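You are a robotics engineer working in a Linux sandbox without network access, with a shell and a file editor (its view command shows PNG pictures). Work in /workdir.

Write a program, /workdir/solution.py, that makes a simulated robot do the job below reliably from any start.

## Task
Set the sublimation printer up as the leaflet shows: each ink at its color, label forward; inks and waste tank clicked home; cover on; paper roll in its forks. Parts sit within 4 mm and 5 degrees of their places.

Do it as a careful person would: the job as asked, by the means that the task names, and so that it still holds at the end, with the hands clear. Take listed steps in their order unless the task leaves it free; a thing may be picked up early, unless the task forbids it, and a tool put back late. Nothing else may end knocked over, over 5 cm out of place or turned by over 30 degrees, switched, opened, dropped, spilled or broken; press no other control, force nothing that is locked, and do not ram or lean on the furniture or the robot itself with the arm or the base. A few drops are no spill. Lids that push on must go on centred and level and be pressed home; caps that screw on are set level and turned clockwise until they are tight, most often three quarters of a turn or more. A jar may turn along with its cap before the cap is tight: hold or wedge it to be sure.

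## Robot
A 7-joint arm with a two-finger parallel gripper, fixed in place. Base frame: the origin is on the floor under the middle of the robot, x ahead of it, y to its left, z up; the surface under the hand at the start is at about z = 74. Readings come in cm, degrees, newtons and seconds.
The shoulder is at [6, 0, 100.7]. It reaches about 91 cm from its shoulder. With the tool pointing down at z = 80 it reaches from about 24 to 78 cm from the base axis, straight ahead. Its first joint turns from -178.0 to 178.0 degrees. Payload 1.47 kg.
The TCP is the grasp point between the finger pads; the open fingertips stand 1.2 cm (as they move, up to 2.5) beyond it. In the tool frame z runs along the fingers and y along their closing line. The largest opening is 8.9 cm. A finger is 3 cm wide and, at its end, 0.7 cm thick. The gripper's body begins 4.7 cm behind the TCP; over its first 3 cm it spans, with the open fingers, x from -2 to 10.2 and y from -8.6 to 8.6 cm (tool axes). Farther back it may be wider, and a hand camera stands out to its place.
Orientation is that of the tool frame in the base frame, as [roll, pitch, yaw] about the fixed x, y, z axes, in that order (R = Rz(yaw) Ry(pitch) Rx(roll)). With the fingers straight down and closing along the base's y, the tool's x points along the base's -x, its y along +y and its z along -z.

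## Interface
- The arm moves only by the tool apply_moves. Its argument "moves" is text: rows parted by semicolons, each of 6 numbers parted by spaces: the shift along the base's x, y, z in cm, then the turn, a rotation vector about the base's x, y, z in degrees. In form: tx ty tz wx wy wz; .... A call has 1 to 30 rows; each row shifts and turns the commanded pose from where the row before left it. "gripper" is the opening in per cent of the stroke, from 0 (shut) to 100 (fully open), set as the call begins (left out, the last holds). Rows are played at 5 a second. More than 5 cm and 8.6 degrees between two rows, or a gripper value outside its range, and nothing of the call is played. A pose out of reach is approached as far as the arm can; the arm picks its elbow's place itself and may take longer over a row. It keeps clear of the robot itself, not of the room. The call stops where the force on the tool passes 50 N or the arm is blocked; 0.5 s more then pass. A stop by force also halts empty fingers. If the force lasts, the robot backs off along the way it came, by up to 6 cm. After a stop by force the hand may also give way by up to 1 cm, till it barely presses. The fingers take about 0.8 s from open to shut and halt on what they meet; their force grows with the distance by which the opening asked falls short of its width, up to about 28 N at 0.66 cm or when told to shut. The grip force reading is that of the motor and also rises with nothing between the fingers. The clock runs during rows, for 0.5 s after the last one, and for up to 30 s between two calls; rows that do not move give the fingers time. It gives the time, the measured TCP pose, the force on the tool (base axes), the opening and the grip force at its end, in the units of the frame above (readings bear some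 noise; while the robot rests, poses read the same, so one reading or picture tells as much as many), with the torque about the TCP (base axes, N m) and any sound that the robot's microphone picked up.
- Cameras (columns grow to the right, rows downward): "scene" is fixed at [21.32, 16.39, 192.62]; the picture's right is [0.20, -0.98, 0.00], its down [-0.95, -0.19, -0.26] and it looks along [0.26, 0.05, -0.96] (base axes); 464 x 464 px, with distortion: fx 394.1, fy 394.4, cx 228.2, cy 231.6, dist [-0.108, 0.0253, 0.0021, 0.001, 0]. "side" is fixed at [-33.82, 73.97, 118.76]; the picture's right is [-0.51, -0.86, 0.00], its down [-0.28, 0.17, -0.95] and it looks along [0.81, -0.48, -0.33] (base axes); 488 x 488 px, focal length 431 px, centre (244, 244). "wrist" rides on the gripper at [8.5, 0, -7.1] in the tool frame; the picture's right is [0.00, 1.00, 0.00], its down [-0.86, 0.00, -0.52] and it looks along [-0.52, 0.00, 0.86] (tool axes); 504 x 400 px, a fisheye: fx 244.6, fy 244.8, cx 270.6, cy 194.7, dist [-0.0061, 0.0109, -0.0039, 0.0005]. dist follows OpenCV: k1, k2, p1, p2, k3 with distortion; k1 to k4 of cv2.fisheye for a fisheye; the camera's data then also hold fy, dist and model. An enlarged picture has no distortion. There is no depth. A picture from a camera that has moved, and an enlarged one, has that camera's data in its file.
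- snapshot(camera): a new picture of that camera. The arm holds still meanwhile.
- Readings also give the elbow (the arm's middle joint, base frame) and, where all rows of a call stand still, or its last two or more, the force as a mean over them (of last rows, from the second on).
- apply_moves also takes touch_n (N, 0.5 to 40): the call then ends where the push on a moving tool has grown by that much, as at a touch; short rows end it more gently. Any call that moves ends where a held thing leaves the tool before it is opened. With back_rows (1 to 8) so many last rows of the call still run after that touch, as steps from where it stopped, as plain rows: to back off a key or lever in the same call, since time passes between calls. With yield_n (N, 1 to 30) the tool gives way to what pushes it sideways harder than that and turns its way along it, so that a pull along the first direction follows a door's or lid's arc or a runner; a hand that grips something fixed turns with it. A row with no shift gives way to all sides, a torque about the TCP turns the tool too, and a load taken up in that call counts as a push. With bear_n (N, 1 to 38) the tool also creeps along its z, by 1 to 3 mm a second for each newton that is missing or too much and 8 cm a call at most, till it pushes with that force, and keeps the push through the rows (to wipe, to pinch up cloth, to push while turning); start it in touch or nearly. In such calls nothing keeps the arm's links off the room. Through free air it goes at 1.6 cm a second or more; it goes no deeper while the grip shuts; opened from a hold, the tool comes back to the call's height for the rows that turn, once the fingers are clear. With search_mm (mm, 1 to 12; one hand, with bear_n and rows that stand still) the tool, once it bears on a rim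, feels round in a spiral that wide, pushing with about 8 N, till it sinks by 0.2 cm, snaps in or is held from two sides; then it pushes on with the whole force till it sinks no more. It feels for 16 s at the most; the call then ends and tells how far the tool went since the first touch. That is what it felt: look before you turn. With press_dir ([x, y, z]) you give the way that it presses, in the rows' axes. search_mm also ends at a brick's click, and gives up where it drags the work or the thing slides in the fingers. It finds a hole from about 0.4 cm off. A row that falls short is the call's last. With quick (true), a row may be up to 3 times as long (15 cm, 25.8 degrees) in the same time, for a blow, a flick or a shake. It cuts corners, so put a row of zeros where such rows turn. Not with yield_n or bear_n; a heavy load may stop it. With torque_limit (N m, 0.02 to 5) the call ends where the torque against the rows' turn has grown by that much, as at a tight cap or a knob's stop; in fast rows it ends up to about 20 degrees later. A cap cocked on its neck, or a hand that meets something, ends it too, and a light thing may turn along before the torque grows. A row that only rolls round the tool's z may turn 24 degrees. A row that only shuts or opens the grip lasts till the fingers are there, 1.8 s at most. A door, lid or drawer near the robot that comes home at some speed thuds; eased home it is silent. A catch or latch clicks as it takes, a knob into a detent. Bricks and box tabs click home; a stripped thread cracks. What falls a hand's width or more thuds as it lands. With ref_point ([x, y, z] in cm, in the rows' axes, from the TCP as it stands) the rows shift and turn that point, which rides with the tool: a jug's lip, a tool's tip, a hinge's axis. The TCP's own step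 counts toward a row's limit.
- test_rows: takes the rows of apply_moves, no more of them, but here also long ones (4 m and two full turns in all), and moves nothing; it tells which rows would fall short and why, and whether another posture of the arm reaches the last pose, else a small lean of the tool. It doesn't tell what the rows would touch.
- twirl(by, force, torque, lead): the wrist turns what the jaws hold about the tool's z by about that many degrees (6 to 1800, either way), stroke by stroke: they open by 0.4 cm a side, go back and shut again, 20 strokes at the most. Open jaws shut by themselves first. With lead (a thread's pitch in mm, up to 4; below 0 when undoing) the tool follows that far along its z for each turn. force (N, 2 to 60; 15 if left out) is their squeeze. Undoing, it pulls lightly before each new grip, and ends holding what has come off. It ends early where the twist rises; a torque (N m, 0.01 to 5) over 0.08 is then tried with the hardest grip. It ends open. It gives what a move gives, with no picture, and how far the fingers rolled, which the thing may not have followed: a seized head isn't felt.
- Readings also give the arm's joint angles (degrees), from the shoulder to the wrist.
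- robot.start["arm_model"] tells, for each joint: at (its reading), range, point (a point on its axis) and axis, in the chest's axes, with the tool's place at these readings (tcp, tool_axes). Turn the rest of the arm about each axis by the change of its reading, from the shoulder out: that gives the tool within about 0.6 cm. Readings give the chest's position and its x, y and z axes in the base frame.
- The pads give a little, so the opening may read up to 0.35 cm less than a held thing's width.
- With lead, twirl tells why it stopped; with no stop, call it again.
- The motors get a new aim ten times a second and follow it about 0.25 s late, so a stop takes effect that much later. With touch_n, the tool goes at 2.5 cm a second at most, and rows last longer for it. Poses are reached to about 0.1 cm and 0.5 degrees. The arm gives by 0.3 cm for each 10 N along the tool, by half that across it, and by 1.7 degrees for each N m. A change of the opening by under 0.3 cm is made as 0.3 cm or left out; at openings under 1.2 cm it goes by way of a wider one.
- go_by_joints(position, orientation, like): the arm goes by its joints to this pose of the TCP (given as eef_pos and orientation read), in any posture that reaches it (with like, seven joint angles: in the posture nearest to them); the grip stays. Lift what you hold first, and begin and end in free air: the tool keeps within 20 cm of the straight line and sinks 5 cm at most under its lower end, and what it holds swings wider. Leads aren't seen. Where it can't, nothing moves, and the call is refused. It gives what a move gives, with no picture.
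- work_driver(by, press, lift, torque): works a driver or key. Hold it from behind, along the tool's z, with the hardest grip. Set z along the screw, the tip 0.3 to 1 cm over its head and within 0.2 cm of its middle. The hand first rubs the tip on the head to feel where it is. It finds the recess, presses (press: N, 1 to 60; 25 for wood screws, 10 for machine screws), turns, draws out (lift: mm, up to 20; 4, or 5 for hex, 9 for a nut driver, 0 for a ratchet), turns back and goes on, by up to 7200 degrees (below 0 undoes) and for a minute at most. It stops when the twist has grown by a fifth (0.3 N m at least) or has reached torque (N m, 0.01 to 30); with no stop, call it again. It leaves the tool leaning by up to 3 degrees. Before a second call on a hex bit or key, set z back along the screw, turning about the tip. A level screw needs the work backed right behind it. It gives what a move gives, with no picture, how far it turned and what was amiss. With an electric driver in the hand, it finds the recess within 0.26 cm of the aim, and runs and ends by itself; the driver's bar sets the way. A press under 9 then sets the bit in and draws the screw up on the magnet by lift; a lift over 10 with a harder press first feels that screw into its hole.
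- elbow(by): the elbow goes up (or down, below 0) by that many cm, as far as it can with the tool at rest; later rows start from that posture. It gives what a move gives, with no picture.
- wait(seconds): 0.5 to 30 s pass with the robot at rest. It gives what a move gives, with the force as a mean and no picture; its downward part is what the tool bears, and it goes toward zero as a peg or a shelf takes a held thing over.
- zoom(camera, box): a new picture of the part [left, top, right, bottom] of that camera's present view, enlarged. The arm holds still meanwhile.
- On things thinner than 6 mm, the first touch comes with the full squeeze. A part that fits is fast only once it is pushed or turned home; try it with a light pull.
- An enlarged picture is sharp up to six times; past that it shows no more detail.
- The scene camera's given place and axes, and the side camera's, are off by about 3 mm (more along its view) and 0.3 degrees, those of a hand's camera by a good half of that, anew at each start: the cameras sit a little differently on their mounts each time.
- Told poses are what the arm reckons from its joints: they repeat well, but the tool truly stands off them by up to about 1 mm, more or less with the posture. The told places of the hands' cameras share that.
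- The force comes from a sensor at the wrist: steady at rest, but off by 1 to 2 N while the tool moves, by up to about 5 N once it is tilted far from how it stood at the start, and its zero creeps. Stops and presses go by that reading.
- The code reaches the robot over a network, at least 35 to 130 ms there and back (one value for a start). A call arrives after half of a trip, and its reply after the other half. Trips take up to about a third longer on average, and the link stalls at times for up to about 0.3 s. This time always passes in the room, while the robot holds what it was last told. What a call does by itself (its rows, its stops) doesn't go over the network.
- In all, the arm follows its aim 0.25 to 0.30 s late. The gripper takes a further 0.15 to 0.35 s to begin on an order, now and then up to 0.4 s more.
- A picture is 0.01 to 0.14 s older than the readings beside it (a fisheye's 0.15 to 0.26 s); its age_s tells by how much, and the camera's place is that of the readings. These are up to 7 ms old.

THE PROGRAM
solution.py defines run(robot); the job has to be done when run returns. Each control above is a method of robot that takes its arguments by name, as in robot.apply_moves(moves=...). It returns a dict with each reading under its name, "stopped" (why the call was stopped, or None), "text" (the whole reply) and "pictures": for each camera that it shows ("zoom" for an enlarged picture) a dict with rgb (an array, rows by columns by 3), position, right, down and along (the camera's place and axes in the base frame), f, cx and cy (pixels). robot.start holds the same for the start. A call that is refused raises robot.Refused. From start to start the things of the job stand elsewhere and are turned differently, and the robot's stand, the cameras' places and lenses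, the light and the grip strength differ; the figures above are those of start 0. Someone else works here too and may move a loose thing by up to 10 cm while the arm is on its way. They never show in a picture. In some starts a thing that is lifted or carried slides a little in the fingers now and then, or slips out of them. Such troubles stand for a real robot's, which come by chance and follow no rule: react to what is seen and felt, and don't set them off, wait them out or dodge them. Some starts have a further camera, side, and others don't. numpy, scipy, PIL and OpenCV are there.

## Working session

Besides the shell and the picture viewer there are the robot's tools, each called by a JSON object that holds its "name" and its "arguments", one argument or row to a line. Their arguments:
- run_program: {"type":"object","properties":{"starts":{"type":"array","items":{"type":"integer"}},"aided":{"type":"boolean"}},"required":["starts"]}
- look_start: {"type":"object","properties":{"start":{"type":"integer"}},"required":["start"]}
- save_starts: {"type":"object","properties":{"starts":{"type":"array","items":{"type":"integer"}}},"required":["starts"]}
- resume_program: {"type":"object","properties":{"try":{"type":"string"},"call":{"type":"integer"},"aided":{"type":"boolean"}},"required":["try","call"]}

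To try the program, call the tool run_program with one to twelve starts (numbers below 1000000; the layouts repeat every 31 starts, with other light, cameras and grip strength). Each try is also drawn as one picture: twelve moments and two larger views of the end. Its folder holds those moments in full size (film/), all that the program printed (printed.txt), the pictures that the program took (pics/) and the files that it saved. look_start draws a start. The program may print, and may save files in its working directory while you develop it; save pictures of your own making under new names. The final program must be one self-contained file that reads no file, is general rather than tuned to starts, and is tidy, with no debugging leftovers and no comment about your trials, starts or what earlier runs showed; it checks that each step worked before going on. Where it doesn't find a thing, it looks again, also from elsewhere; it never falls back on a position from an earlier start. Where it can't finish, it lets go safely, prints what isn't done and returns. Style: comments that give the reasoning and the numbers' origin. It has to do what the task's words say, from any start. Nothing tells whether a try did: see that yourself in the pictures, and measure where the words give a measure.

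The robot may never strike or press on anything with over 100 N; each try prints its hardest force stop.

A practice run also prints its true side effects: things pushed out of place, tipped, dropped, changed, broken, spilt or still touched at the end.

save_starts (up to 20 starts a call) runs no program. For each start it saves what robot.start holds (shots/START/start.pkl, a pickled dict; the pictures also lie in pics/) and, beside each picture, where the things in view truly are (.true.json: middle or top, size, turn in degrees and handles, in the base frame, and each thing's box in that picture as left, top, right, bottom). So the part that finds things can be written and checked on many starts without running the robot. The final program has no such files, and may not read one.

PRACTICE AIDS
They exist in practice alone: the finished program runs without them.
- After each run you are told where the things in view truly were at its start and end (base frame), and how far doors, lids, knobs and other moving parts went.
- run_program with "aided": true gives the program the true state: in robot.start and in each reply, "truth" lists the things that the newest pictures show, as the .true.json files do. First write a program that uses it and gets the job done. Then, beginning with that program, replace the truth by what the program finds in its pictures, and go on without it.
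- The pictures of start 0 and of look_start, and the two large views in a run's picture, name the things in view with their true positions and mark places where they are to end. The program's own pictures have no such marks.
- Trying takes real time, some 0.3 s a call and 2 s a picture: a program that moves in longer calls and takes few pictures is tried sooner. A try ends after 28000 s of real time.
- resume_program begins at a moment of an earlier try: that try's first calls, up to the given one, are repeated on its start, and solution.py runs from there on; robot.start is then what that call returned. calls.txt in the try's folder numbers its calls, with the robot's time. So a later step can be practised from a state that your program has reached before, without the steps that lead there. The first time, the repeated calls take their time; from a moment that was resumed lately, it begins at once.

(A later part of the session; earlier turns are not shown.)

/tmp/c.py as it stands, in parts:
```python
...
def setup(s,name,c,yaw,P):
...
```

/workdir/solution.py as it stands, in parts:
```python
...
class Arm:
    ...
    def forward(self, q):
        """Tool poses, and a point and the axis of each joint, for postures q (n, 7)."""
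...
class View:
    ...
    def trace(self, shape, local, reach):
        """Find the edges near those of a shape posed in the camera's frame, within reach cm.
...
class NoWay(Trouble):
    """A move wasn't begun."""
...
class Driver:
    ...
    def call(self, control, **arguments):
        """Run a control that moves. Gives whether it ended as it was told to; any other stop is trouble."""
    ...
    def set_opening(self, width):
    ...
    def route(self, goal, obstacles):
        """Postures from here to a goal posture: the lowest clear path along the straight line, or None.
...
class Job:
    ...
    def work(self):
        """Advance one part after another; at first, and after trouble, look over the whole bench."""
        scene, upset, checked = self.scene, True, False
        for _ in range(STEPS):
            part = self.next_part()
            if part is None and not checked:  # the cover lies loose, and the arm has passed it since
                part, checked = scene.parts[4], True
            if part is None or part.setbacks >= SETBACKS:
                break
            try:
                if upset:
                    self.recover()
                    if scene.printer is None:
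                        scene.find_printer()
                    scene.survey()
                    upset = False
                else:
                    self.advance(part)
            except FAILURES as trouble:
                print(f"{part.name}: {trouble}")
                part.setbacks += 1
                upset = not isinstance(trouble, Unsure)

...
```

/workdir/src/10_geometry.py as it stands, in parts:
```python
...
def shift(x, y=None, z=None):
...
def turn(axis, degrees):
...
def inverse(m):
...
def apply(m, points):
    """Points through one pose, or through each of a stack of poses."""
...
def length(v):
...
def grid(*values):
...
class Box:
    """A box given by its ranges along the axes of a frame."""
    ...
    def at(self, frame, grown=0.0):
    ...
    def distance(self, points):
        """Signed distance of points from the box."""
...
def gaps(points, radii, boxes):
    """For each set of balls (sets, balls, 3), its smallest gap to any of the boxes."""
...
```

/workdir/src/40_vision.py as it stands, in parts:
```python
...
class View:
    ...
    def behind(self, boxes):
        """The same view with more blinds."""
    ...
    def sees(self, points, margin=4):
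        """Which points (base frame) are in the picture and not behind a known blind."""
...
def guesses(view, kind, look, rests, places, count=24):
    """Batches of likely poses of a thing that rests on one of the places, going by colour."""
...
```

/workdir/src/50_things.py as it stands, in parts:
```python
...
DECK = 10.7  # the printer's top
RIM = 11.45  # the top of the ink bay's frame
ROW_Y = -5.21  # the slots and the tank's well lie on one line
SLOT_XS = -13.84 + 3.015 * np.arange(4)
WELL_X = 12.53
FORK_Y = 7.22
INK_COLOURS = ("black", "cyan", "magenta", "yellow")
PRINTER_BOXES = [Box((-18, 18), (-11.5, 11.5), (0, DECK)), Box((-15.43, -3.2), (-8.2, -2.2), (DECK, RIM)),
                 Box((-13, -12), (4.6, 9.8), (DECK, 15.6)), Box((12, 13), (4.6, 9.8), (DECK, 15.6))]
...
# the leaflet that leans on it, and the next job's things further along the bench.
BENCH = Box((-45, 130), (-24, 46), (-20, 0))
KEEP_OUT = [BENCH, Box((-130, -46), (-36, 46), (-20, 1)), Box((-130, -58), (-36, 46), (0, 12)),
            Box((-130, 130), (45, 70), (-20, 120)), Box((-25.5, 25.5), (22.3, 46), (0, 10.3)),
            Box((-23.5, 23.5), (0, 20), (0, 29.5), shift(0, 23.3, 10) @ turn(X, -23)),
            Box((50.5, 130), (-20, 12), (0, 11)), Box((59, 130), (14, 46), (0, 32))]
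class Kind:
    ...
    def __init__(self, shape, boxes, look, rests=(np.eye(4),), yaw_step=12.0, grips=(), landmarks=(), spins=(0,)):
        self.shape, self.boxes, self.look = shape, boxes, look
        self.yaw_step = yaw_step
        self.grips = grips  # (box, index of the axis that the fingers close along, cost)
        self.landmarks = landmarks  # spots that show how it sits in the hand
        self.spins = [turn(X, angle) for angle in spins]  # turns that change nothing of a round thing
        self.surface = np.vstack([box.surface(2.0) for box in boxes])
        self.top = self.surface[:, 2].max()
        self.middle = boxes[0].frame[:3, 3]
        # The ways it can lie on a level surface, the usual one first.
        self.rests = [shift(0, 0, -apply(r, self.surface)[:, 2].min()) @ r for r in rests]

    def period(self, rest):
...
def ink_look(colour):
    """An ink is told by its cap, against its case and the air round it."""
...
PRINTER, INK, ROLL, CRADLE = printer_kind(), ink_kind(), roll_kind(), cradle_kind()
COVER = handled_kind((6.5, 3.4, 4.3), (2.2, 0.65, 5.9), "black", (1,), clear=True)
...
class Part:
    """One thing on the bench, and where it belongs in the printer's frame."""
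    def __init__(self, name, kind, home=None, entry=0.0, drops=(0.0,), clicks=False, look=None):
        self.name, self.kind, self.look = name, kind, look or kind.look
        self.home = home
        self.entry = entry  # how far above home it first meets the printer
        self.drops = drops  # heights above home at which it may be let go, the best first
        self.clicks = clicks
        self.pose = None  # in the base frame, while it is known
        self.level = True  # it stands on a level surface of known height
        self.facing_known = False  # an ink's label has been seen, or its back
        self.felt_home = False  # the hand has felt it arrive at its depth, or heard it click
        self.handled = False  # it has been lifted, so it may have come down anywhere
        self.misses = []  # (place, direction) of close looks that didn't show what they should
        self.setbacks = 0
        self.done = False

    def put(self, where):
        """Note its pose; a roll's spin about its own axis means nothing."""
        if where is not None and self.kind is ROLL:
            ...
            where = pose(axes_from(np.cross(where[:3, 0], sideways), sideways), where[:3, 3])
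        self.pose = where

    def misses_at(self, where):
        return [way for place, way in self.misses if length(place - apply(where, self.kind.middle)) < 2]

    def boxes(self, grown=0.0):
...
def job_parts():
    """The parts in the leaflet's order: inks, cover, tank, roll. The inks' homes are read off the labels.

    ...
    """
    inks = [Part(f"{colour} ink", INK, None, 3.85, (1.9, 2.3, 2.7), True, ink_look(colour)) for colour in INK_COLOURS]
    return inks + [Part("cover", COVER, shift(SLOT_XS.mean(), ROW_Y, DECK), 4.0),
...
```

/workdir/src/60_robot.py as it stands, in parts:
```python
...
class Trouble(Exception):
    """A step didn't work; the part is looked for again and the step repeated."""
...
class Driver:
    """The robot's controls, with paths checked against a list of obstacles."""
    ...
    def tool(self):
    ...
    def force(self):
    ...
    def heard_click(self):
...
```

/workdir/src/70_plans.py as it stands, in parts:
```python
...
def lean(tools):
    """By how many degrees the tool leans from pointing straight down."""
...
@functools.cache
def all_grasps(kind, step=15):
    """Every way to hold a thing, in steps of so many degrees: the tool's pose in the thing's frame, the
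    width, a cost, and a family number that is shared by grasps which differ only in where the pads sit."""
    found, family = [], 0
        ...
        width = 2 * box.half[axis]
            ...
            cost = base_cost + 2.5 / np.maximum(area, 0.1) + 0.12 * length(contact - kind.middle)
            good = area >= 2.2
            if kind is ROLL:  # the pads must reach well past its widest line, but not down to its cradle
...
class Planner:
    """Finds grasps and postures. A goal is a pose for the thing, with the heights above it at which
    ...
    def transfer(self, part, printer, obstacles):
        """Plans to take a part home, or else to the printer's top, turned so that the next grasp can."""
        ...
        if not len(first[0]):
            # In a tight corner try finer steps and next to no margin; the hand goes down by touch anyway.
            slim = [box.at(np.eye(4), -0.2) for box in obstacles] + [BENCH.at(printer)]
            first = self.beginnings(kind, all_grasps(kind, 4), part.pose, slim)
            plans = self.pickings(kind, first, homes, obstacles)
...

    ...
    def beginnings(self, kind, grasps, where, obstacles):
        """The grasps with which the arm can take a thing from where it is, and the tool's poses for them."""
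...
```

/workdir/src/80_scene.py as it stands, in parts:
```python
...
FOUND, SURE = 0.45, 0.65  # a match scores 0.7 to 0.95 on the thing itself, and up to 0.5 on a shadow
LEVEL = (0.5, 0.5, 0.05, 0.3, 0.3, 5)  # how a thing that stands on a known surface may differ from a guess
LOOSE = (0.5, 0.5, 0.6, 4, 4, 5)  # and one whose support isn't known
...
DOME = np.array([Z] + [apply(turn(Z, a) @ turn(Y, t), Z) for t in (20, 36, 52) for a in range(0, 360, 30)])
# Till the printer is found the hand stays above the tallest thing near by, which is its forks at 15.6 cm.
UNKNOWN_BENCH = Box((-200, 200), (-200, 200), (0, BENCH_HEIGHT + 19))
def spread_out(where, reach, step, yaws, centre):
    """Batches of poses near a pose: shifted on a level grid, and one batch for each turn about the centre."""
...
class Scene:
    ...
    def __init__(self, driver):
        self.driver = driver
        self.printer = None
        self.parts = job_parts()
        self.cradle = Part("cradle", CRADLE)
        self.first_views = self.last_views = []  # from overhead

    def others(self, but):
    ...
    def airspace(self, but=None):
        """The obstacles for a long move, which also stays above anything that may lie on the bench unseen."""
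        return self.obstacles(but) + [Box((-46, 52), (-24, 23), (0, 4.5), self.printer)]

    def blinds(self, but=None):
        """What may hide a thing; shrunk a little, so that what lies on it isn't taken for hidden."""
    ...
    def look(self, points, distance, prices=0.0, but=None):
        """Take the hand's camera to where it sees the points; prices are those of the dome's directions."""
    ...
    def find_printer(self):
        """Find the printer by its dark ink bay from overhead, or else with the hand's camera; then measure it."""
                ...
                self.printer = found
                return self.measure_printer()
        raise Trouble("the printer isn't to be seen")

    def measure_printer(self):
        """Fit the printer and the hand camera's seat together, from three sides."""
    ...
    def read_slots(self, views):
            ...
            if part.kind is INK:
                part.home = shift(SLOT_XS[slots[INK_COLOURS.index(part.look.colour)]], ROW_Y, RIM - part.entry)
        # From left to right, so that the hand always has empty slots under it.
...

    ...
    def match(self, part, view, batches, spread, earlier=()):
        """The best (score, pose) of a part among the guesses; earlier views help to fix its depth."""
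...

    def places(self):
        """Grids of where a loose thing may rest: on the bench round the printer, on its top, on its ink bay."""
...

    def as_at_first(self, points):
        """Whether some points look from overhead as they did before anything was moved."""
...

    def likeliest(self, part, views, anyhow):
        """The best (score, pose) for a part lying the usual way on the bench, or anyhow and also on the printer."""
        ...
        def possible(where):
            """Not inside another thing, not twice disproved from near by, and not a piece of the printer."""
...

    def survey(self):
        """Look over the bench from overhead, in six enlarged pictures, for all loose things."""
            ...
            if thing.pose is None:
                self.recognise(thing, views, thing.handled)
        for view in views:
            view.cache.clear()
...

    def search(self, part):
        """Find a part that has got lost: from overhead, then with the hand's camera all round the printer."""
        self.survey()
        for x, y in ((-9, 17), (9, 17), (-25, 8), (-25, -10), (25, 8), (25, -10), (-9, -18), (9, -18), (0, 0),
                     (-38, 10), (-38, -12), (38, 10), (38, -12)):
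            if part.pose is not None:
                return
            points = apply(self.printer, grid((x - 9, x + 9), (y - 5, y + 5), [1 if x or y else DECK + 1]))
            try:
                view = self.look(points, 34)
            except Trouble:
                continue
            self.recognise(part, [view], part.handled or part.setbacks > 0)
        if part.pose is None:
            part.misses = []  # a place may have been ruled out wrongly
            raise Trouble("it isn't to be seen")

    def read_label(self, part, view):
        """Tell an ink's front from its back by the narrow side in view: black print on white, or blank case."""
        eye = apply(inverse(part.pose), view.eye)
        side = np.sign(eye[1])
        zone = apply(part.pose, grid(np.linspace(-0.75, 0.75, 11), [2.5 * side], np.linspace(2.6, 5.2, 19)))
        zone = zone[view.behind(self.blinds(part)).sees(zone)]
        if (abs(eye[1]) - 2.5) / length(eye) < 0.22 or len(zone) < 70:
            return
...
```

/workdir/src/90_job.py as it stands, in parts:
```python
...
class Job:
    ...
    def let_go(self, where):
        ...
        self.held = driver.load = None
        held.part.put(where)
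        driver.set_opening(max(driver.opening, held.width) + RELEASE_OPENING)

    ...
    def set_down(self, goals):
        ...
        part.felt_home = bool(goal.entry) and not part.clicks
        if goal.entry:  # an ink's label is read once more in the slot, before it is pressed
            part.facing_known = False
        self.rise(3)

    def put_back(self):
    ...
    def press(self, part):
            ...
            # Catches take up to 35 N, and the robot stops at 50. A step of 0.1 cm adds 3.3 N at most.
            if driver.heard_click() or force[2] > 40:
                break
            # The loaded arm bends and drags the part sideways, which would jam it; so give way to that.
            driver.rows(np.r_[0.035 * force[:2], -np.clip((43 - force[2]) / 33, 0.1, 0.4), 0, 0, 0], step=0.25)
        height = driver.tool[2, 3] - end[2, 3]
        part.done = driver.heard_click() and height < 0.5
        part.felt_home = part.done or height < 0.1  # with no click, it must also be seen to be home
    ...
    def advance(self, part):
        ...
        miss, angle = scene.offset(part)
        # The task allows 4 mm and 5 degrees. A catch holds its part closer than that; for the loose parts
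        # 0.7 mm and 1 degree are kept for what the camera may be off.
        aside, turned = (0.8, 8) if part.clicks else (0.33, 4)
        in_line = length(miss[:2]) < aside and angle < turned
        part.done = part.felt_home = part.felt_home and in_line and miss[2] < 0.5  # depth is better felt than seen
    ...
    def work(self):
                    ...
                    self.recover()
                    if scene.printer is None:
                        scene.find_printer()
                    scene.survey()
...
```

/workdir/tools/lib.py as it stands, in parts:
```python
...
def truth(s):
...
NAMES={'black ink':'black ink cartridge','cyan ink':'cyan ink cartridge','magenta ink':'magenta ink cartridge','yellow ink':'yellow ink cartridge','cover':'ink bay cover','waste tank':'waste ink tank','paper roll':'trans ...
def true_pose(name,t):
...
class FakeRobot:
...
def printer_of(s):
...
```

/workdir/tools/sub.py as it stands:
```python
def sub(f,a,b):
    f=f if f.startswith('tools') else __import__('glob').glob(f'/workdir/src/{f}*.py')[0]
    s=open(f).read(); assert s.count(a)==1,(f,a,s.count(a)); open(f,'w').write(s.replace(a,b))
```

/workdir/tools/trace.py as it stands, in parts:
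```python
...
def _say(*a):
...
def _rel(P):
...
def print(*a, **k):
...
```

```bash
cd /workdir; cat > /tmp/e2.py <<'E'
exec(open('/workdir/tools/sub.py').read())
sub('80','''        self.printer = None
        self.parts = job_parts()
''','''        self.printer = None
        self.measured = False  # the printer's pose is good to a millimetre, and the slots' colours are read
        self.parts = job_parts()
''')
sub('80','''                return self.measure_printer()
''','''                self.measure_printer()
                self.measured = True
                return
''')
sub('80','''            self.printer = None
            raise Trouble("the printer isn't where it was")''','''            self.measured = False
            raise Trouble("the printer isn't where it was")''')
sub('90','''                    if scene.printer is None:
                        scene.find_printer()''','''                    if not scene.measured:
                        scene.find_printer()''')
sub('70','''def all_grasps(kind, step=15):
    """Every way to hold a thing, in steps of so many degrees: the tool's pose in the thing's frame, the
    width, a cost, and a family number that is shared by grasps which differ only in where the pads sit."""''','''def all_grasps(kind, step=15, least_area=2.2):
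    """Every way to hold a thing with so many cm2 of each pad, in steps of so many degrees.

    Gives the tool's poses in the thing's frame, the widths, costs, and family numbers, which are
    shared by grasps that differ only in where the pads sit.
    """''')
sub('70','good = area >= 2.2','good = area >= least_area')
E
python /tmp/e2.py
cat > /tmp/moves.py <<'E'
import glob,re,numpy as np
# displacements of things that had not been touched yet, from the survey lines
for f in sorted(glob.glob('/workdir/runs/0[12]*/log.txt')):
    if int(f.split('/')[-2][:3])<16: continue
    last={}; handled=set(); cur=None
    for l in open(f):
        m=re.search(r'survey (.+?) \[(.*)\]',l)
        if m:
            p=np.array(m[2].split(),float); n=m[1]
            if n in last and n not in handled and np.hypot(*(p-last[n])[:2])>3: print(f.split('/')[-2],n,last[n][:2],'->',p[:2],'%.1f'%np.hypot(*(p-last[n])[:2]),last[n][3:],p[3:])
            last[n]=p
        m=re.search(r'TAKE (.+)',l)
        if m: cur=m[1].strip()
        if 'SET_DOWN' in l or 'left the tool' in l or "in the fingers" in l: handled.add(cur)
E
python /tmp/moves.py
```

```text
016_start3 cover [-38.59 -10.93] -> [-39.46  -2.96] 8.0 [-1.800e-01  7.000e-02 -8.052e+01] [ -0.17   0.   -78.66]
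017_start26 black ink [-34.66 -24.49] -> [-40.02 -24.63] 5.4 [-1.00e-02  9.00e-02  9.07e+01] [89.98 -0.1  90.31]
017_start26 black ink [-40.02 -24.63] -> [-29.08 -23.98] 11.0 [89.98 -0.1  90.31] [ 9.001e+01  2.000e-02 -8.156e+01]
017_start26 black ink [-29.08 -23.98] -> [-37.45 -25.05] 8.4 [ 9.001e+01  2.000e-02 -8.156e+01] [-1.7998e+02  8.0000e-02  1.0308e+02]
017_start26 black ink [-37.45 -25.05] -> [ -3.08 -24.58] 34.4 [-1.7998e+02  8.0000e-02  1.0308e+02] [ 8.999e+01 -8.000e-02 -9.070e+01]
017_start26 black ink [ -3.08 -24.58] -> [-29.03 -23.99] 26.0 [ 8.999e+01 -8.000e-02 -9.070e+01] [ 8.999e+01  1.000e-02 -8.153e+01]
017_start26 black ink [-29.03 -23.99] -> [-38.31 -25.1 ] 9.3 [ 8.999e+01  1.000e-02 -8.153e+01] [2.0000e-02 4.0000e-02 1.0482e+02]
017_start26 black ink [-35.33 -24.99] -> [-40.47 -25.28] 5.1 [ 9.001e+01  2.000e-02 -9.147e+01] [1.7999e+02 8.0000e-02 1.0827e+02]
020_start25 cyan ink [-21.89 -15.63] -> [-22.32  -9.03] 6.6 [-0.77  0.64  0.  ] [-0.79  0.61  0.  ]
023_start12 cyan ink [-23.56 -19.56] -> [-17.56 -17.87] 6.2 [ 0.97  0.24 -0.  ] [ 0.97  0.24 -0.  ]
023_start23 cyan ink [-19.39 -16.  ] -> [-25.28 -15.12] 6.0 [ 0.95 -0.3  -0.  ] [ 0.97 -0.25 -0.  ]
024_start59 cyan ink [-11.36 -14.78] -> [-17.29 -15.95] 6.0 [ 0.81 -0.58 -0.  ] [ 0.82 -0.57  0.  ]
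024_start60 black ink [-42.19  -1.51] -> [-16.81 -17.39] 29.9 [-0.53  0.85  0.  ] [-0.27 -0.96 -0.  ]
027_start75 black ink [-28.85  -4.48] -> [-23.22  -4.82] 5.6 [ 0.39 -0.92 -0.  ] [ 0.17 -0.99 -0.  ]
```

```bash
cd /workdir; cat > tools/moved_test.py <<'E'
exec(open('/workdir/tools/lib.py').read())
np.set_printoptions(precision=1,suppress=True,linewidth=200)
def cases(layouts,n=4):
  for s in layouts:
    P=printer_of(s)
    if P is None or s==5: continue
    rng=np.random.default_rng(s); th=truth(s); d=Driver(FakeRobot(s)); pl=Planner(d)
    parts=job_parts(); cr=Part('cradle',CRADLE)
    for i in range(4): parts[i].home=shift(SLOT_XS[i],ROW_Y,7.6)
    for p in parts+[cr]: p.pose=true_pose(p.name,th[NAMES[p.name]]) if NAMES[p.name] in th else None
    for p in parts:
        if p.pose is not None and p.kind is not ROLL:
            obs=[b.at(P) for b in PRINTER_BOXES+KEEP_OUT]+[b for o in parts+[cr] if o is not p for b in o.boxes()]
            p0=p.pose
            for k in range(n):
                a=rng.uniform(0,2*np.pi); r=rng.uniform(6,8); p.pose=shift(r*np.cos(a),r*np.sin(a),0)@p0
                pts=apply(shift(0,0,1.0)@p.pose,p.kind.surface); loc=apply(inverse(P),pts)
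                if gaps(pts[None],0.0,obs)[0]<0.9 or loc[:,1].min()<-23.5 or loc[:,0].min()<-45: continue
                yield s,k,d,pl,p,P,obs
        p.pose=P@p.home
if 'moved_test' in sys.argv[0]:
  total=0
  for s,k,d,pl,p,P,obs in cases(map(int,sys.argv[1:])):
    total+=1; kind=p.kind
    if len(pl.beginnings(kind,all_grasps(kind),p.pose,obs)[0]): continue
    slim=[b.at(np.eye(4),-0.2) for b in obs]+[BENCH.at(P)]
    a=len(pl.beginnings(kind,all_grasps(kind,4),p.pose,slim)[0]); b=len(pl.beginnings(kind,all_grasps(kind,5,1.0),p.pose,slim)[0])
    m=apply(p.pose,kind.middle)
    print(s,k,p.name,apply(inverse(P),m),'dist %.0f'%length((m-d.arm.shoulder)[:2]),'fine',a,'small',b,flush=True)
  print('total',total)
E
(timeout 560 python tools/moved_test.py $(seq 0 15) > /tmp/m1.txt 2>&1 &); timeout 560 python tools/moved_test.py $(seq 16 30) > /tmp/m2.txt 2>&1; sleep 15; cat /tmp/m1.txt /tmp/m2.txt
```

```text
15 2 cover [-36.9  23.8   2.2] dist 84 fine 23 small 75
total 147
18 3 cover [-32.9  12.2   2.2] dist 74 fine 720 small 784
22 1 black ink [-38.   21.    1.1] dist 85 fine 0 small 0
total 149
```

```bash
cd /workdir; cat > /tmp/e3.py <<'E'
exec(open('/workdir/tools/sub.py').read())
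sub('70','''            # In a tight corner try finer steps and next to no margin; the hand goes down by touch anyway.
''','''            # In a tight corner or at the end of the arm's reach, try finer steps, less pad on the thing
            # and next to no margin; the hand goes down by touch anyway.
''')
sub('70','all_grasps(kind, 4), part.pose, slim)','all_grasps(kind, 5, 1.0), part.pose, slim)')
E
python /tmp/e3.py; cat > /tmp/c2.py <<'E'
exec(open('/tmp/c.py').read().split("if __name__")[0])
for s,c,yaw,P in ((70,(47.7,59.5,0),-31,shift(58.2,31.3,74)@turn(Z,-45)),(77,(40.2,77.4,0),-78,shift(47.6,34.9,74)@turn(Z,-45))):
    d,pl,p,obs=setup(s,'cover',c,yaw,P); t=time.time()
    plans=pl.transfer(p,P,obs); print(s,len(plans),'%.0f s'%(time.time()-t),__import__('resource').getrusage(0).ru_maxrss//1024)
    for a in plans[:4]: print('   %.1f w%.1f lean %.0f/%.0f'%(a.cost,a.width,lean(a.start),lean(a.end)),a.goal.entry,a.grasp[:3,3],a.hover)
    slim=[b.at(np.eye(4),-0.2) for b in obs]+[BENCH.at(P)]
    b=pl.beginnings(COVER,all_grasps(COVER,5,1.0),p.pose,slim); print('beginnings',len(b[0]),sorted({(float(w),int(l)) for w,l in zip(b[1],lean(b[4]).round())}))
E
python /tmp/c2.py
```

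```text
70 424 56 s 133
   4.1 w4.4 lean 15/15 4.0 [0.   0.45 7.29] [48.71 44.96 10.6  59.3  -7.37 61.39 -1.01]
   4.3 w4.4 lean 10/10 4.0 [0.   0.64 7.24] [51.25 53.89  8.85 41.83 -6.79 74.69 -1.87]
   4.4 w4.4 lean 15/15 4.0 [0.   0.45 7.29] [ 41.03  46.84  24.91  58.87 -19.35  62.79   4.06]
   4.5 w4.4 lean 10/10 4.0 [0.   0.64 7.24] [ 62.55  54.93 -20.16  41.42  18.2   75.75  -9.93]
beginnings 54 [(4.4, 5), (4.4, 10), (4.4, 15), (4.4, 20), (4.4, 25), (4.4, 30), (4.4, 35), (4.4, 45), (4.4, 50), (4.4, 55)]
77 48 39 s 133
   5.7 w1.3 lean 55/55 4.0 [-0.12  0.    7.46] [ 58.64  65.2    4.94  45.67  54.29  37.53 -78.28]
   5.8 w1.3 lean 50/50 4.0 [-0.33  0.    7.44] [ 58.75  70.2    6.08  38.39  42.93  40.07 -69.01]
   5.8 w1.3 lean 55/55 4.0 [-0.12  0.    7.46] [ 61.96  65.38  -3.51  44.97  62.77  40.25 -80.03]
   5.9 w1.3 lean 50/50 4.0 [-0.33  0.    7.44] [ 49.49  72.41  32.    40.8   11.69  35.18 -59.21]
beginnings 22 [(1.3, 45), (1.3, 50), (1.3, 55)]
```

```bash
cd /workdir; cat > /tmp/e4.py <<'E'
exec(open('/workdir/tools/sub.py').read())
sub('50','''        # The ways it can lie on a level surface, the usual one first.
        self.rests = [shift(0, 0, -apply(r, self.surface)[:, 2].min()) @ r for r in rests]
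''','''        # The ways it can lie on a level surface, the usual one first, and with one side up on something.
        self.rests = [self.grounded(r) for r in rests]
        self.slants = [self.grounded(turn(axis, angle) @ rests[0]) for axis in (X, Y) for angle in (12, -12, 28, -28)]

    def grounded(self, rotation):
        return shift(0, 0, -apply(rotation, self.surface)[:, 2].min()) @ rotation
''')
sub('50','''        self.level = True  # it stands''','''        self.last_place = None  # where its middle last was
        self.level = True  # it stands''')
sub('50','''        self.setbacks = 0
''','''        self.seatings = 0  # how often it has been set down at its home
        self.setbacks = 0
''')
sub('50','''        self.pose = where

''','''        self.pose = where
        if where is not None:
            self.last_place = apply(where, self.kind.middle)

''')
s=open('/workdir/src/80_scene.py').read()
a=s.index('    def places(self):'); b=s.index('    def as_at_first(')
s=s[:a]+'''    def ways_to_lie(self, part, anyhow):
        """Sets of (rests, grid of places, spread) for a loose thing, the likeliest first; None for its seat."""
        kind = part.kind
        places = grid(np.arange(-50, 54, 0.35), np.arange(-23, 33, 0.35), [0])
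        under = (np.abs(places[:, :2]) < (18, 11.5)).all(axis=1)
        over_bay = places[PRINTER_BOXES[1].distance(places + RIM * Z) < 3]
        bench, deck = apply(self.printer, places[~under]), apply(self.printer, places[under] + DECK * Z)
        rim, caps = (apply(self.printer, over_bay + height * Z) for height in (RIM, RIM + INK.top - SLOT_DEPTH))
        on_cradle = [shift(0, 0, 0.9) @ kind.rests[0]] if kind is ROLL else []
        yield [(kind.rests[:1] + on_cradle, bench, LEVEL)]
        if part.handled:
            yield [(kind.rests[1:], bench, LEVEL), (kind.rests, deck, LEVEL), (kind.rests, rim, LEVEL),
                   (kind.rests[:1], caps, LOOSE), (None, None, LOOSE)]
            yield [(kind.slants, deck, LOOSE), (kind.slants, bench, LOOSE)]
        elif anyhow:
            yield [(kind.rests[1:], bench, LEVEL)]

'''+s[b:]
a=s.index('    def likeliest('); b=s.index('    def survey(self):')
s=s[:a]+'''    def possible(self, part, where, seated):
        """Not off the bench or inside another thing, not twice disproved from near by, and no piece of the room."""
        kind = part.kind
        solids = [box.at(self.printer, -0.3) for box in KEEP_OUT + PRINTER_BOXES * (not seated)]
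        solids += [box for thing in self.others(part) if {kind, thing.kind} not in ({ROLL, CRADLE}, {COVER, INK})
                   for box in thing.boxes(-0.2)]
        points = apply(where, kind.middle + 0.6 * (kind.surface - kind.middle))
        return (gaps(points[None], 0.0, solids)[0] > 0 and len(part.misses_at(where)) < 2
                and apply(inverse(self.printer) @ where, kind.middle)[1] > BENCH_FRONT
                and not (part.handled and self.as_at_first(points)))

    def candidates(self, part, view, rests, places, spread):
        """Fitted (score, pose) of a part that lies on the places; with no places, in its seat or any free slot."""
        kind, seated = part.kind, places is None
        if seated:
            homes = [other.home for other in self.parts if other.kind is kind and not other.done]
            batches = [spread_out(self.printer @ shift(0, 0, rise) @ home, 0.5, 0.25, [0], np.zeros(3))[0]
                       for home in homes for rise in np.arange(0, part.entry, 0.6)]
        else:
            mark = apply(kind.rests[0], part.look.middle)[2] * Z
            places = places[view.behind(self.blinds(part)).sees(places + mark)]
            batches = guesses(view, kind, part.look, rests, places) if len(places) and rests else []
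        batches = [poses for poses in batches if self.possible(part, poses[len(poses) // 2], seated)]
        matches = [self.match(part, view, batches, spread)]
        score, found = matches[0]
        if 0.25 < score < 0.8:  # the colour may have led to the right place but not to the right yaw
            batches = spread_out(found, 0.75, 0.25, (-14, -7, 7, 14), apply(found, part.look.middle))
            matches.append(self.match(part, view, batches, spread))
        return [(score, found) for score, found in matches if score > FOUND and self.possible(part, found, seated)]

    def recognise(self, part, views, anyhow=False):
        """Search views for a part whose place isn't known: the best (score, pose, whether it lies level)."""
        best = (0.0, None, True)
        for ways in self.ways_to_lie(part, anyhow):
            for view, (rests, places, spread) in itertools.product(views, ways):
                for score, found in self.candidates(part, view, rests, places, spread):
                    if score > best[0]:
                        best = score, found, spread is LEVEL and part.kind is not ROLL
            if best[0] >= SURE:
                break
        return best

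'''+s[b:]
s=s.replace('''                self.recognise(thing, views, thing.handled)
''','''                score, found, level = self.recognise(thing, views)
                if score >= SURE or not thing.misses:  # once misled, leave a faint match to the hand's camera
                    thing.find(found, level)
''')
a=s.index('    def search(self, part):'); b=s.index('    def read_label(')
s=s[:a]+'''    def search(self, part):
        """Find a part that has got lost: from overhead, then with the hand's camera, from its last place outward."""
        self.survey()
        if part.pose is not None:
            return
        lookouts, best = LOOKOUTS, (0.0, None, True)
        if part.last_place is not None:
            last = apply(inverse(self.printer), part.last_place)[:2]
            lookouts = sorted([last, *LOOKOUTS], key=lambda place: length(place - last))
        for x, y in lookouts:
            height = DECK + 2 if abs(x) < 18 and abs(y) < 11.5 else 1
            try:
                view = self.look(apply(self.printer, grid((x - 9, x + 9), (y - 5, y + 5), [height])), 34)
            except NoWay:
                continue
            best = max(best, self.recognise(part, [view], part.setbacks > 0), key=lambda match: match[0])
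            if best[0] >= SURE:
                break
        part.find(*best[1:])
        if part.pose is None:
            part.misses = []  # a place may have been ruled out wrongly
            raise Trouble("it isn't to be seen")

'''+s[b:]
s=s.replace('''# Till the printer is found''','''# Where it looks for a lost part: all round the printer and on its top.
LOOKOUTS = [(-9, 17), (9, 17), (-25, 8), (-25, -10), (25, 8), (25, -10), (-9, -18), (9, -18), (-8, -2), (8, -2),
            (-38, 8), (-38, -12), (-35, 23), (38, 8), (38, -12), (35, 23)]
# Till the printer is found''')
open('/workdir/src/80_scene.py','w').write(s)
sub('50','''    def misses_at(self, where):''','''    def find(self, where, level):
        """Note where it has turned up; which way an ink faces must then be read anew."""
        self.put(where)
        self.level, self.facing_known = level, False

    def misses_at(self, where):''')
sub('50','''WELL_X = 12.53''','''SLOT_DEPTH = 3.85  # of a seated ink under the frame's top
WELL_X = 12.53''')
sub('50','INK, None, 3.85, (1.9, 2.3, 2.7), True, ink_look(colour)) for colour in INK_COLOURS]','INK, None, SLOT_DEPTH, (1.9, 2.3, 2.7), True, ink_look(colour))\n            for colour in INK_COLOURS]')
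sub('80','ROW_Y, RIM - part.entry)','ROW_Y, RIM - SLOT_DEPTH)')
sub('50','BENCH = Box((-45, 130), (-24, 46), (-20, 0))','BENCH_FRONT = -24\nBENCH = Box((-45, 130), (BENCH_FRONT, 46), (-20, 0))')
sub('80','[Box((-46, 52), (-24, 23), (0, 4.5), self.printer)]','[Box((-46, 52), (BENCH_FRONT, 23), (0, 4.5), self.printer)]')
sub('90','''        held.part.put(where)
''','''        held.part.last_place = driver.tool[:3, 3]
        held.part.put(where)
''')
sub('90','''        if goal.entry:  # an ink's label is read once more in the slot, before it is pressed
            part.facing_known = False
''','''        if goal.entry:
            part.seatings += 1
            part.facing_known = False  # an ink's label is read once more in the slot, before it is pressed
''')
sub('90','''        # The task allows 4 mm and 5 degrees. A catch holds its part closer than that; for the loose parts
        # 0.7 mm and 1 degree are kept for what the camera may be off.
        aside, turned = (0.8, 8) if part.clicks else (0.33, 4)
''','''        # The task allows 4 mm and 5 degrees. A catch holds its part closer than that. For the loose parts 0.7 mm
        # are kept for what the camera may be off, and a cover with one end on the bay's frame leans by 3.3 degrees.
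        # Once such a part has passed, or has been felt home again and again, only a plain miss counts.
        leeway = 1.6 if part.done else np.clip(0.7 + 0.3 * part.seatings, 1, 1.6)
        aside, turned = (0.8, 8) if part.clicks else (0.33 * leeway, 2.5 * leeway)
''')
sub('90','''            if driver.heard_click() or force[2] > 40:
                break
''','''            if driver.heard_click() or force[2] > 40:
                break
            if driver.tool[2, 3] < end[2, 3] - 0.8:
                part.put(None)
                raise Trouble("there is nothing under the fingers")
''')
E
python /tmp/e4.py; tools/build.sh; awk 'length>120 {print FILENAME":"FNR": "length": "$0}' src/*.py; cat tools/survey_test.py
```

```text
2043 solution.py
"""offline survey on saved runs: survey_test.py run..."""
exec(open('/workdir/tools/show.py').read())
import re
np.set_printoptions(precision=2,suppress=True,linewidth=200)
def printer_from_log(run):
    l=[l for l in open(f'/workdir/runs/{run}/log.txt') if '] printer [' in l][0]
    return nudge(np.array(l.split('printer [')[1].split(']')[0].split(),float))
old=Scene.match; log=[]
def m(s,part,view,*a,**k):
    r=old(s,part,view,*a,**k); log.append((part.name,r)); return r
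Scene.match=m
for run in sys.argv[1:]:
    s=int(run.split('start')[1]); V=views_of(run); th=truth(s); P=printer_from_log(run)
    k=[i for i,r in enumerate(V) if r['camera'][2,3]>150 and r['marks'] and r['marks'][0][0]=='PRINTER'][1]
    views=[load_view(r) for r in V[k+1:k+7]]
    sc=Scene(Driver(FakeRobot(s%31))); sc.printer=P; t=time.time(); txt=''
    loose=sorted(sc.parts+[sc.cradle],key=lambda t:(t.look.colour=='black',t.kind is INK))
    for p in loose:
        log.clear(); sc.recognise(p,views,False)
        if NAMES[p.name] not in th: continue
        T=true_pose(p.name,th[NAMES[p.name]]); mid=lambda Q:apply(Q,p.kind.middle)
        good=[r[0] for n,r in log if r[1] is not None and length(mid(r[1])-mid(T))<2]; bad=[r[0] for n,r in log if r[1] is not None and length(mid(r[1])-mid(T))>=2]
        flip=p.pose is not None and p.kind is INK and p.pose[:3,2]@T[:3,2]<0.9
        txt+=f" {p.name[:3]} {max(good,default=0):.2f}/{max(bad,default=0):.2f}{'F' if flip else ''}"
    ghost=Part('ghost',INK,look=sc.parts[0].look); log.clear(); sc.recognise(ghost,views,True)
    top=sorted(log,key=lambda e:-e[1][0])[:2]
    print(s,txt,'| ghost',[(round(r[0],2),apply(inverse(P)@r[1],INK.middle).round().tolist()) for n,r in top],f'{time.time()-t:.0f}s',flush=True)
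```

```bash
cd /workdir; cat > /tmp/e5.py <<'E'
exec(open('/workdir/tools/sub.py').read())
sub('90','''        # Once such a part has passed, or has been felt home again and again, only a plain miss counts.
        leeway = 1.6 if part.done else np.clip(0.7 + 0.3 * part.seatings, 1, 1.6)
''','''        # If such a part is felt home again and again and still looks off, the camera is trusted less.
        leeway = np.clip(0.7 + 0.3 * part.seatings, 1, 1.6)
''')
sub('90','''                part, checked = scene.parts[4], True
''','''                part, checked = scene.parts[4], True
                part.done, part.seatings = False, 3  # it has passed once, so only a plain miss counts
''')
sub('tools/survey_test.py',"log.clear(); sc.recognise(p,views,False)","log.clear(); p.find(*sc.recognise(p,views)[1:])")
E
python /tmp/e5.py
cat > tools/sabotage.py <<'E'

# ---- fault injection: each part is dropped once during a carry ----
_dropped = set(); _rng = None
_oldtravel2 = Driver.travel
def _travel2(s, goal, obstacles):
    global _rng
    job = _state['job']
    if _rng is None: _rng = np.random.default_rng(int(abs(s.cameras['scene']['position'][0]) * 1000))
    if job.held is None or job.held.part.name in _dropped or job.held.part.name in SPARED: return _oldtravel2(s, goal, obstacles)
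    path = s.route(goal, obstacles)
    if path is None: raise NoWay('no clear path')
    _dropped.add(job.held.part.name)
    n = len(path) - int(_rng.choice([0, 0, 1, 2, 3]))
    for q, tool in list(zip(path, s.arm.forward(path)[0]))[:max(n, 1)]:
        s.call('go_by_joints', position=tool[:3, 3].tolist(), orientation=Rotation.from_matrix(tool[:3, :3]).as_euler('xyz', degrees=True).tolist(), like=q.tolist())
    _say('SABOTAGE', job.held.part.name, 'leg', n, 'of', len(path), _rel(s.tool @ inverse(job.held.grasp))); _state.pop('carry', None)
    s.set_opening(job.held.width + 0.6); s.call('wait', seconds=0.5); s.set_opening(0)
    raise Trouble('dropped on purpose')
Driver.travel = _travel2
SPARED = ('cyan ink', 'magenta ink', 'paper roll')
E
cat > tools/build.sh <<'E'
#!/bin/bash
cd /workdir
cat src/[0-9]*.py | python -c "import sys;print(sys.stdin.read().rstrip())" > solution.py
[ "$1" = final ] || cat tools/trace.py >> solution.py
[ "$1" = sab ] && cat tools/sabotage.py >> solution.py
python -m py_compile solution.py && wc -l solution.py
E
tools/build.sh sab; (timeout 500 python tools/survey_test.py 028_start77 028_start79 027_start62 > /tmp/s1.txt 2>&1 &) ; timeout 500 python tools/survey_test.py 028_start70 026_start57 024_start60; sleep 10; cat /tmp/s1.txt
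```

```text
2064 solution.py
70  was 0.78/0.00 pap 0.91/0.34 cya 0.79/0.00 mag 0.79/0.00 yel 0.84/0.00 cov 0.95/0.23 bla 0.90/0.26 | ghost [(np.float64(0.63), [-46.0, 26.0, 3.0]), (np.float64(0.6), [-19.0, -2.0, 2.0])] 38s
57  was 0.79/0.00 pap 0.87/0.39 cya 0.92/0.00 mag 0.95/0.00 yel 0.84/0.00 cov 0.93/0.06 bla 0.74/0.19 | ghost [(np.float64(0.56), [12.0, -12.0, 2.0]), (np.float64(0.53), [9.0, -13.0, 3.0])] 36s
60  was 0.77/0.00 pap 0.86/0.40 cya 0.69/0.00 mag 0.80/0.00 yel 0.90/0.00F cov 0.93/0.11 bla 0.00/0.17 | ghost [(np.float64(0.52), [-10.0, -13.0, 4.0]), (np.float64(0.49), [4.0, -13.0, 3.0])] 35s
77  was 0.72/0.00 pap 0.89/0.30 cya 0.87/0.00 mag 0.87/0.00 yel 0.81/0.00 cov 0.84/0.20 bla 0.82/0.28 | ghost [(np.float64(0.65), [-46.0, 19.0, 2.0]), (np.float64(0.63), [-46.0, 19.0, 2.0])] 42s
79  was 0.80/0.00 pap 0.92/0.37 cya 0.89/0.00 mag 0.87/0.00 yel 0.96/0.07 cov 0.87/0.25 bla 0.92/0.21 | ghost [(np.float64(0.5), [11.0, 12.0, 2.0]), (np.float64(0.49), [-1.0, 12.0, 4.0])] 36s
62  was 0.83/0.00 pap 0.85/0.30 cya 0.80/0.00 mag 0.78/0.00 yel 0.79/0.00 cov 0.93/0.15 bla 0.89/0.16 | ghost [(np.float64(0.46), [6.0, -12.0, 3.0]), (np.float64(0.45), [-45.0, 31.0, 2.0])] 39s
```

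```bash
cd /workdir; cat > /tmp/e6.py <<'E'
exec(open('/workdir/tools/sub.py').read())
sub('50','BENCH_FRONT = -24\nBENCH = Box((-45, 130), (BENCH_FRONT, 46), (-20, 0))','BENCH = Box((-45, 130), (-24, 46), (-20, 0))')
sub('80','(BENCH_FRONT, 23)','(-24, 23)')
sub('80','''        return (gaps(points[None], 0.0, solids)[0] > 0 and len(part.misses_at(where)) < 2
                and apply(inverse(self.printer) @ where, kind.middle)[1] > BENCH_FRONT
''','''        below = apply(inverse(self.printer) @ where, kind.middle) * [1, 1, 0] - Z
        return (BENCH.distance(below) < -0.5 and gaps(points[None], 0.0, solids)[0] > 0 and len(part.misses_at(where)) < 2
''')
sub('80','''        return (BENCH.distance(below) < -0.5 and gaps(points[None], 0.0, solids)[0] > 0 and len(part.misses_at(where)) < 2
                and not (part.handled and self.as_at_first(points)))
''','''        return (BENCH.distance(below) < -0.5 and gaps(points[None], 0.0, solids)[0] > 0
                and len(part.misses_at(where)) < 2 and not (part.handled and self.as_at_first(points)))
''')
sub('80','np.arange(-50, 54, 0.35)','np.arange(-45, 54, 0.35)')
E
python /tmp/e6.py; tools/build.sh sab
```

```text
2063 solution.py
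```

{"name": "run_program", "arguments": {
  "starts": [1,2,10,18]
}}

```text
start 1: the program ran to its end; ended at 757 s after 468 calls; force stops 0; side effects: none; picture: runs/029_start1/film.png
truly, at the start (base frame, cm): ink bay cover middle [40.6, 50.4, 76.9], turned 137.0 degrees; transfer paper roll middle [72.8, -7.6, 77.7], turned 72.0 degrees; waste ink tank middle [54.0, -3.3, 76.9], turned -88.0 degrees; black ink cartridge middle [23.1, 41.7, 75.1], turned -28.0 degrees; cyan ink cartridge middle [21.9, 29.0, 75.1], turned 173.0 degrees; magenta ink cartridge middle [35.9, 39.9, 75.1], turned -13.0 degrees; yellow ink cartridge middle [30.6, 19.6, 75.1], turned -37.0 degrees; roll cradle middle [72.8, -7.6, 75.1], turned -18.0 degrees; sublimation printer middle [54.7, 20.7, 81.8], turned -45.0 degrees
truly, at the end (base frame, cm): ink bay cover middle [40.5, 50.4, 76.9], turned 138.0 degrees; transfer paper roll middle [72.8, -7.6, 77.7], turned 72.0 degrees; waste ink tank middle [54.0, -3.3, 76.9], turned -88.0 degrees; black ink cartridge middle [48.5, 45.4, 75.1], turned 49.0 degrees; cyan ink cartridge middle [43.3, 24.7, 85.0], turned -45.0 degrees; magenta ink cartridge middle [45.4, 22.6, 85.0], turned -45.0 degrees; yellow ink cartridge middle [47.6, 20.4, 85.0], turned -45.0 degrees
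black ink: dropped on purpose
black ink: the hand met something on its way down
black ink: the hand met something on its way down
yellow ink: dropped on purpose
black ink: the hand met something on its way down
black ink: the hand met something on its way down
black ink: the hand met something on its way down
black ink: the hand met something on its way down
black ink: the hand met something on its way down
black ink: the hand met something on its way down
black ink: the hand met something on its way down
Not done: black ink, cover, waste tank, paper roll

start 2: the program ran to its end; ended at 1267 s after 944 calls; force stops 0; side effects: pr yellow on the floor; picture: runs/029_start2/film.png
truly, at the start (base frame, cm): ink bay cover middle [67.1, 3.9, 76.9], turned 141.0 degrees; transfer paper roll middle [50.6, -62.9, 77.7], turned -1.0 degrees; waste ink tank middle [53.1, -51.2, 76.9], turned 79.0 degrees; black ink cartridge middle [58.0, 16.4, 75.1], turned 28.0 degrees; cyan ink cartridge middle [35.4, 3.9, 75.1], turned 65.0 degrees; magenta ink cartridge middle [46.2, 14.4, 75.1], turned 147.0 degrees; yellow ink cartridge middle [35.1, -9.1, 75.1], turned -102.0 degrees
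truly, at the end (base frame, cm): ink bay cover middle [67.1, 3.9, 76.9], turned 141.0 degrees; transfer paper roll middle [50.6, -62.9, 77.7], turned -1.0 degrees; waste ink tank middle [53.1, -51.2, 76.9], turned 79.0 degrees; black ink cartridge middle [48.1, -10.2, 85.0], turned -90.0 degrees; cyan ink cartridge middle [48.1, -13.2, 85.0], turned -90.0 degrees; magenta ink cartridge middle [48.1, -16.2, 85.0], turned -90.0 degrees; yellow ink cartridge middle [40.2, -26.7, 2.5], turned -82.0 degrees
black ink: dropped on purpose
yellow ink: dropped on purpose
yellow ink: it isn't to be seen
yellow ink: it isn't to be seen
yellow ink: it isn't to be seen
yellow ink: it isn't to be seen
yellow ink: it isn't to be seen
yellow ink: it isn't to be seen
yellow ink: it isn't to be seen
yellow ink: it isn't to be seen
yellow ink: it isn't to be seen
Not done: yellow ink, cover, waste tank, paper roll

start 10: the program ran to its end; ended at 1267 s after 924 calls; force stops 0; side effects: pr black was dropped, not set down; pr yellow was dropped, not set down; picture: runs/029_start10/film.png
truly, at the start (base frame, cm): ink bay cover middle [30.3, 63.9, 76.9], turned 71.0 degrees; transfer paper roll middle [81.2, 15.6, 77.7], turned 44.0 degrees; waste ink tank middle [65.4, 12.5, 76.9], turned 170.0 degrees; black ink cartridge middle [11.2, 59.6, 75.1], turned 156.0 degrees; cyan ink cartridge middle [32.8, 23.8, 75.1], turned -127.0 degrees; magenta ink cartridge middle [13.0, 48.1, 75.1], turned 38.0 degrees; yellow ink cartridge middle [23.5, 45.2, 75.1], turned -1.0 degrees; sublimation printer middle [47.6, 34.9, 81.8], turned -45.0 degrees
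truly, at the end (base frame, cm): ink bay cover middle [30.3, 63.9, 76.9], turned 71.0 degrees; transfer paper roll middle [81.2, 15.6, 77.7], turned 44.0 degrees; waste ink tank middle [65.4, 12.5, 76.9], turned 170.0 degrees; black ink cartridge middle [34.1, 41.0, 85.0], turned -45.0 degrees; cyan ink cartridge middle [36.3, 38.8, 85.0], turned -45.0 degrees; magenta ink cartridge middle [38.4, 36.7, 85.0], turned -45.0 degrees; yellow ink cartridge middle [22.8, 0.8, 5.7], turned 140.0 degrees
black ink: dropped on purpose
yellow ink: dropped on purpose
yellow ink: it isn't to be seen
yellow ink: it isn't to be seen
yellow ink: it isn't to be seen
yellow ink: it isn't to be seen
yellow ink: it isn't to be seen
yellow ink: it isn't to be seen
yellow ink: it isn't to be seen
yellow ink: it isn't to be seen
yellow ink: it isn't to be seen
Not done: yellow ink, cover, waste tank, paper roll

start 18: the program ran to its end; ended at 2003 s after 1137 calls; force stops 0; side effects: pr yellow was dropped, not set down; pr hood was dropped, not set down; picture: runs/029_start18/film.png
truly, at the start (base frame, cm): ink bay cover middle [25.8, 63.7, 76.9], turned -5.0 degrees; transfer paper roll middle [77.1, 19.4, 77.7], turned 54.0 degrees; waste ink tank middle [56.4, 18.0, 76.9], turned 32.0 degrees; black ink cartridge middle [23.8, 34.0, 75.1], turned -72.0 degrees; cyan ink cartridge middle [20.0, 50.0, 75.1], turned -101.0 degrees; magenta ink cartridge middle [5.2, 48.1, 75.1], turned 82.0 degrees; yellow ink cartridge middle [9.6, 57.7, 75.1], turned -8.0 degrees; sublimation printer middle [44.0, 38.4, 81.8], turned -45.0 degrees
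truly, at the end (base frame, cm): ink bay cover middle [15.0, 77.5, 76.9], turned -57.0 degrees; transfer paper roll middle [77.1, 19.4, 77.7], turned 54.0 degrees; waste ink tank middle [56.4, 18.0, 76.9], turned 32.0 degrees; black ink cartridge middle [30.6, 44.5, 85.0], turned -45.0 degrees; cyan ink cartridge middle [32.7, 42.4, 85.0], turned -45.0 degrees; magenta ink cartridge middle [34.8, 40.2, 85.0], turned -46.0 degrees; yellow ink cartridge middle [37.0, 38.1, 85.0], turned -45.0 degrees
black ink: dropped on purpose
cyan ink: stopped in row 1: the held thing left the tool; the commanded pose is now the measured one
yellow ink: dropped on purpose
yellow ink: it isn't to be seen
yellow ink: it isn't to be seen
yellow ink: it isn't to be seen
yellow ink: it isn't where it was
yellow ink: it isn't to be seen
yellow ink: it isn't where it was
cover: dropped on purpose
cover: it isn't where it was
cover: it isn't where it was
cover: it isn't where it was
cover: it isn't where it was
cover: it isn't where it was
cover: it isn't where it was
cover: it isn't where it was
cover: it isn't where it was
cover: it has been moved
Not done: cover, waste tank, paper roll
```

```bash
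cd /workdir; grep -h SABOT runs/029_*/log.txt; echo; awk '/SABOTAGE black/{f=1} f' runs/029_start1/log.txt | grep -E "black|stopped|SURVEY|label" | cut -c1-170 | head -34
```

```text
[85] SABOTAGE black ink leg 4 of 7 [-20.86  -8.85  14.87 -33.07 -31.35  24.29]
[460] SABOTAGE yellow ink leg 6 of 6 [-4.77 -5.19 17.94  0.03 -0.26 -0.05]
[93] SABOTAGE black ink leg 5 of 8 [-25.14  -4.64  15.82  38.5  -14.86  58.26]
[440] SABOTAGE yellow ink leg 4 of 6 [ -7.94  -8.12  23.62 -16.71 -23.38  14.81]
[96] SABOTAGE black ink leg 7 of 7 [ 0.49 -2.75 14.24  0.87 -0.5  -0.  ]
[469] SABOTAGE yellow ink leg 6 of 7 [ -8.54  -7.73  17.74 -10.7  -11.67  10.94]
[1295] SABOTAGE cover leg 3 of 6 [-19.98  -0.09  20.26  -0.04  -0.85  20.9 ]
[112] SABOTAGE black ink leg 8 of 9 [ 3.43  5.95 22.27 -1.   -0.   -0.  ]
[470] SABOTAGE yellow ink leg 5 of 6 [-4.79 -5.34 21.95 -0.37  0.04  0.03]

[85] SABOTAGE black ink leg 4 of 7 [-20.86  -8.85  14.87 -33.07 -31.35  24.29]
[89] >>> black ink: dropped on purpose
[92] SURVEY
[96]   match black ink v15 level 0.84 [-21.84  16.51   1.1    0.06  -1.    -0.  ]
[96]   match black ink v17 level 0.77 [-21.86  16.5    1.1    0.07  -1.    -0.  ]
[96]   match black ink v17 level 0.79 [-21.89  16.5    1.1    0.07  -1.     0.  ]
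[96]   survey black ink [-21.84  16.51   1.1    0.06  -1.    -0.  ]
[96] ADVANCE black ink
[116]   match black ink v20 level 0.45 [-21.92  16.55   1.07   0.07  -1.    -0.  ]
[116]   match black ink v20 loose 0.45 [-21.99  16.53   0.97   0.07  -1.     0.01]
[116]   match black ink v20 level 0.41 [-21.39   9.54   1.1   -0.07   1.     0.  ]
[116]   match black ink v20 loose 0.41 [-21.42   9.54   1.11  -0.08   1.    -0.  ]
[116]   label True x up
[116] TAKE black ink
[116] PLAN black ink 124 cost 5.0 w 7.0 lean 0/0 drop 0.0 [ 3.03  7.75 11.8  -0.87 -0.5   0.  ] [43. 33.  6. 82. -4. 65. 90.] [ 26.  26.  -1.  94.   1.  60. 130.]
[134]   match black ink v21 level 0.91 [-22.01  16.53   1.04   0.08  -1.    -0.  ]
[134]   match black ink v21 loose 0.90 [-22.01  16.52   1.     0.07  -1.     0.  ]
[144]     apply_moves z 77.61 F [ 0.  -0.1  0.1] w 8.62  stopped in row 4: the force on the tool 
[144] >>> black ink: the hand met something on its way down
[146] SURVEY
[153]   match black ink v24 level 0.85 [-21.85  16.55   1.04   0.07  -1.    -0.  ]
[153]   match black ink v24 loose 0.85 [-21.85  16.45   1.26   0.06  -1.    -0.  ]
[153]   survey black ink [-22.01  16.53   1.04   0.08  -1.    -0.  ]
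[153] ADVANCE black ink
[163]   match black ink v29 level 0.91 [-22.01  16.51   1.05   0.07  -1.    -0.  ]
[163]   match black ink v29 loose 0.93 [-22.01  16.52   1.02   0.08  -1.     0.02]
[163] TAKE black ink
[163] PLAN black ink 122 cost 4.9 w 7.0 lean 0/0 drop 0.0 [ 3.03  7.75 11.8  -0.87 -0.5   0.  ] [42. 33.  6. 82. -4. 65. 90.] [ 23.  26.   3.  94.  -1.  60. 131.]
[181]   match black ink v30 level 0.93 [-22.    16.52   1.07   0.07  -1.     0.  ]
[181]   match black ink v30 loose 0.92 [-22.    16.52   1.05   0.07  -1.     0.01]
[189]     apply_moves z 77.63 F [-0.7 -1.2  1.4] w 8.62  stopped in row 4: the force on the tool 
[189] >>> black ink: the hand met something on its way down
[192] SURVEY
[196]   match black ink v33 level 0.85 [-21.86  16.52   1.08   0.07  -1.     0.  ]
```

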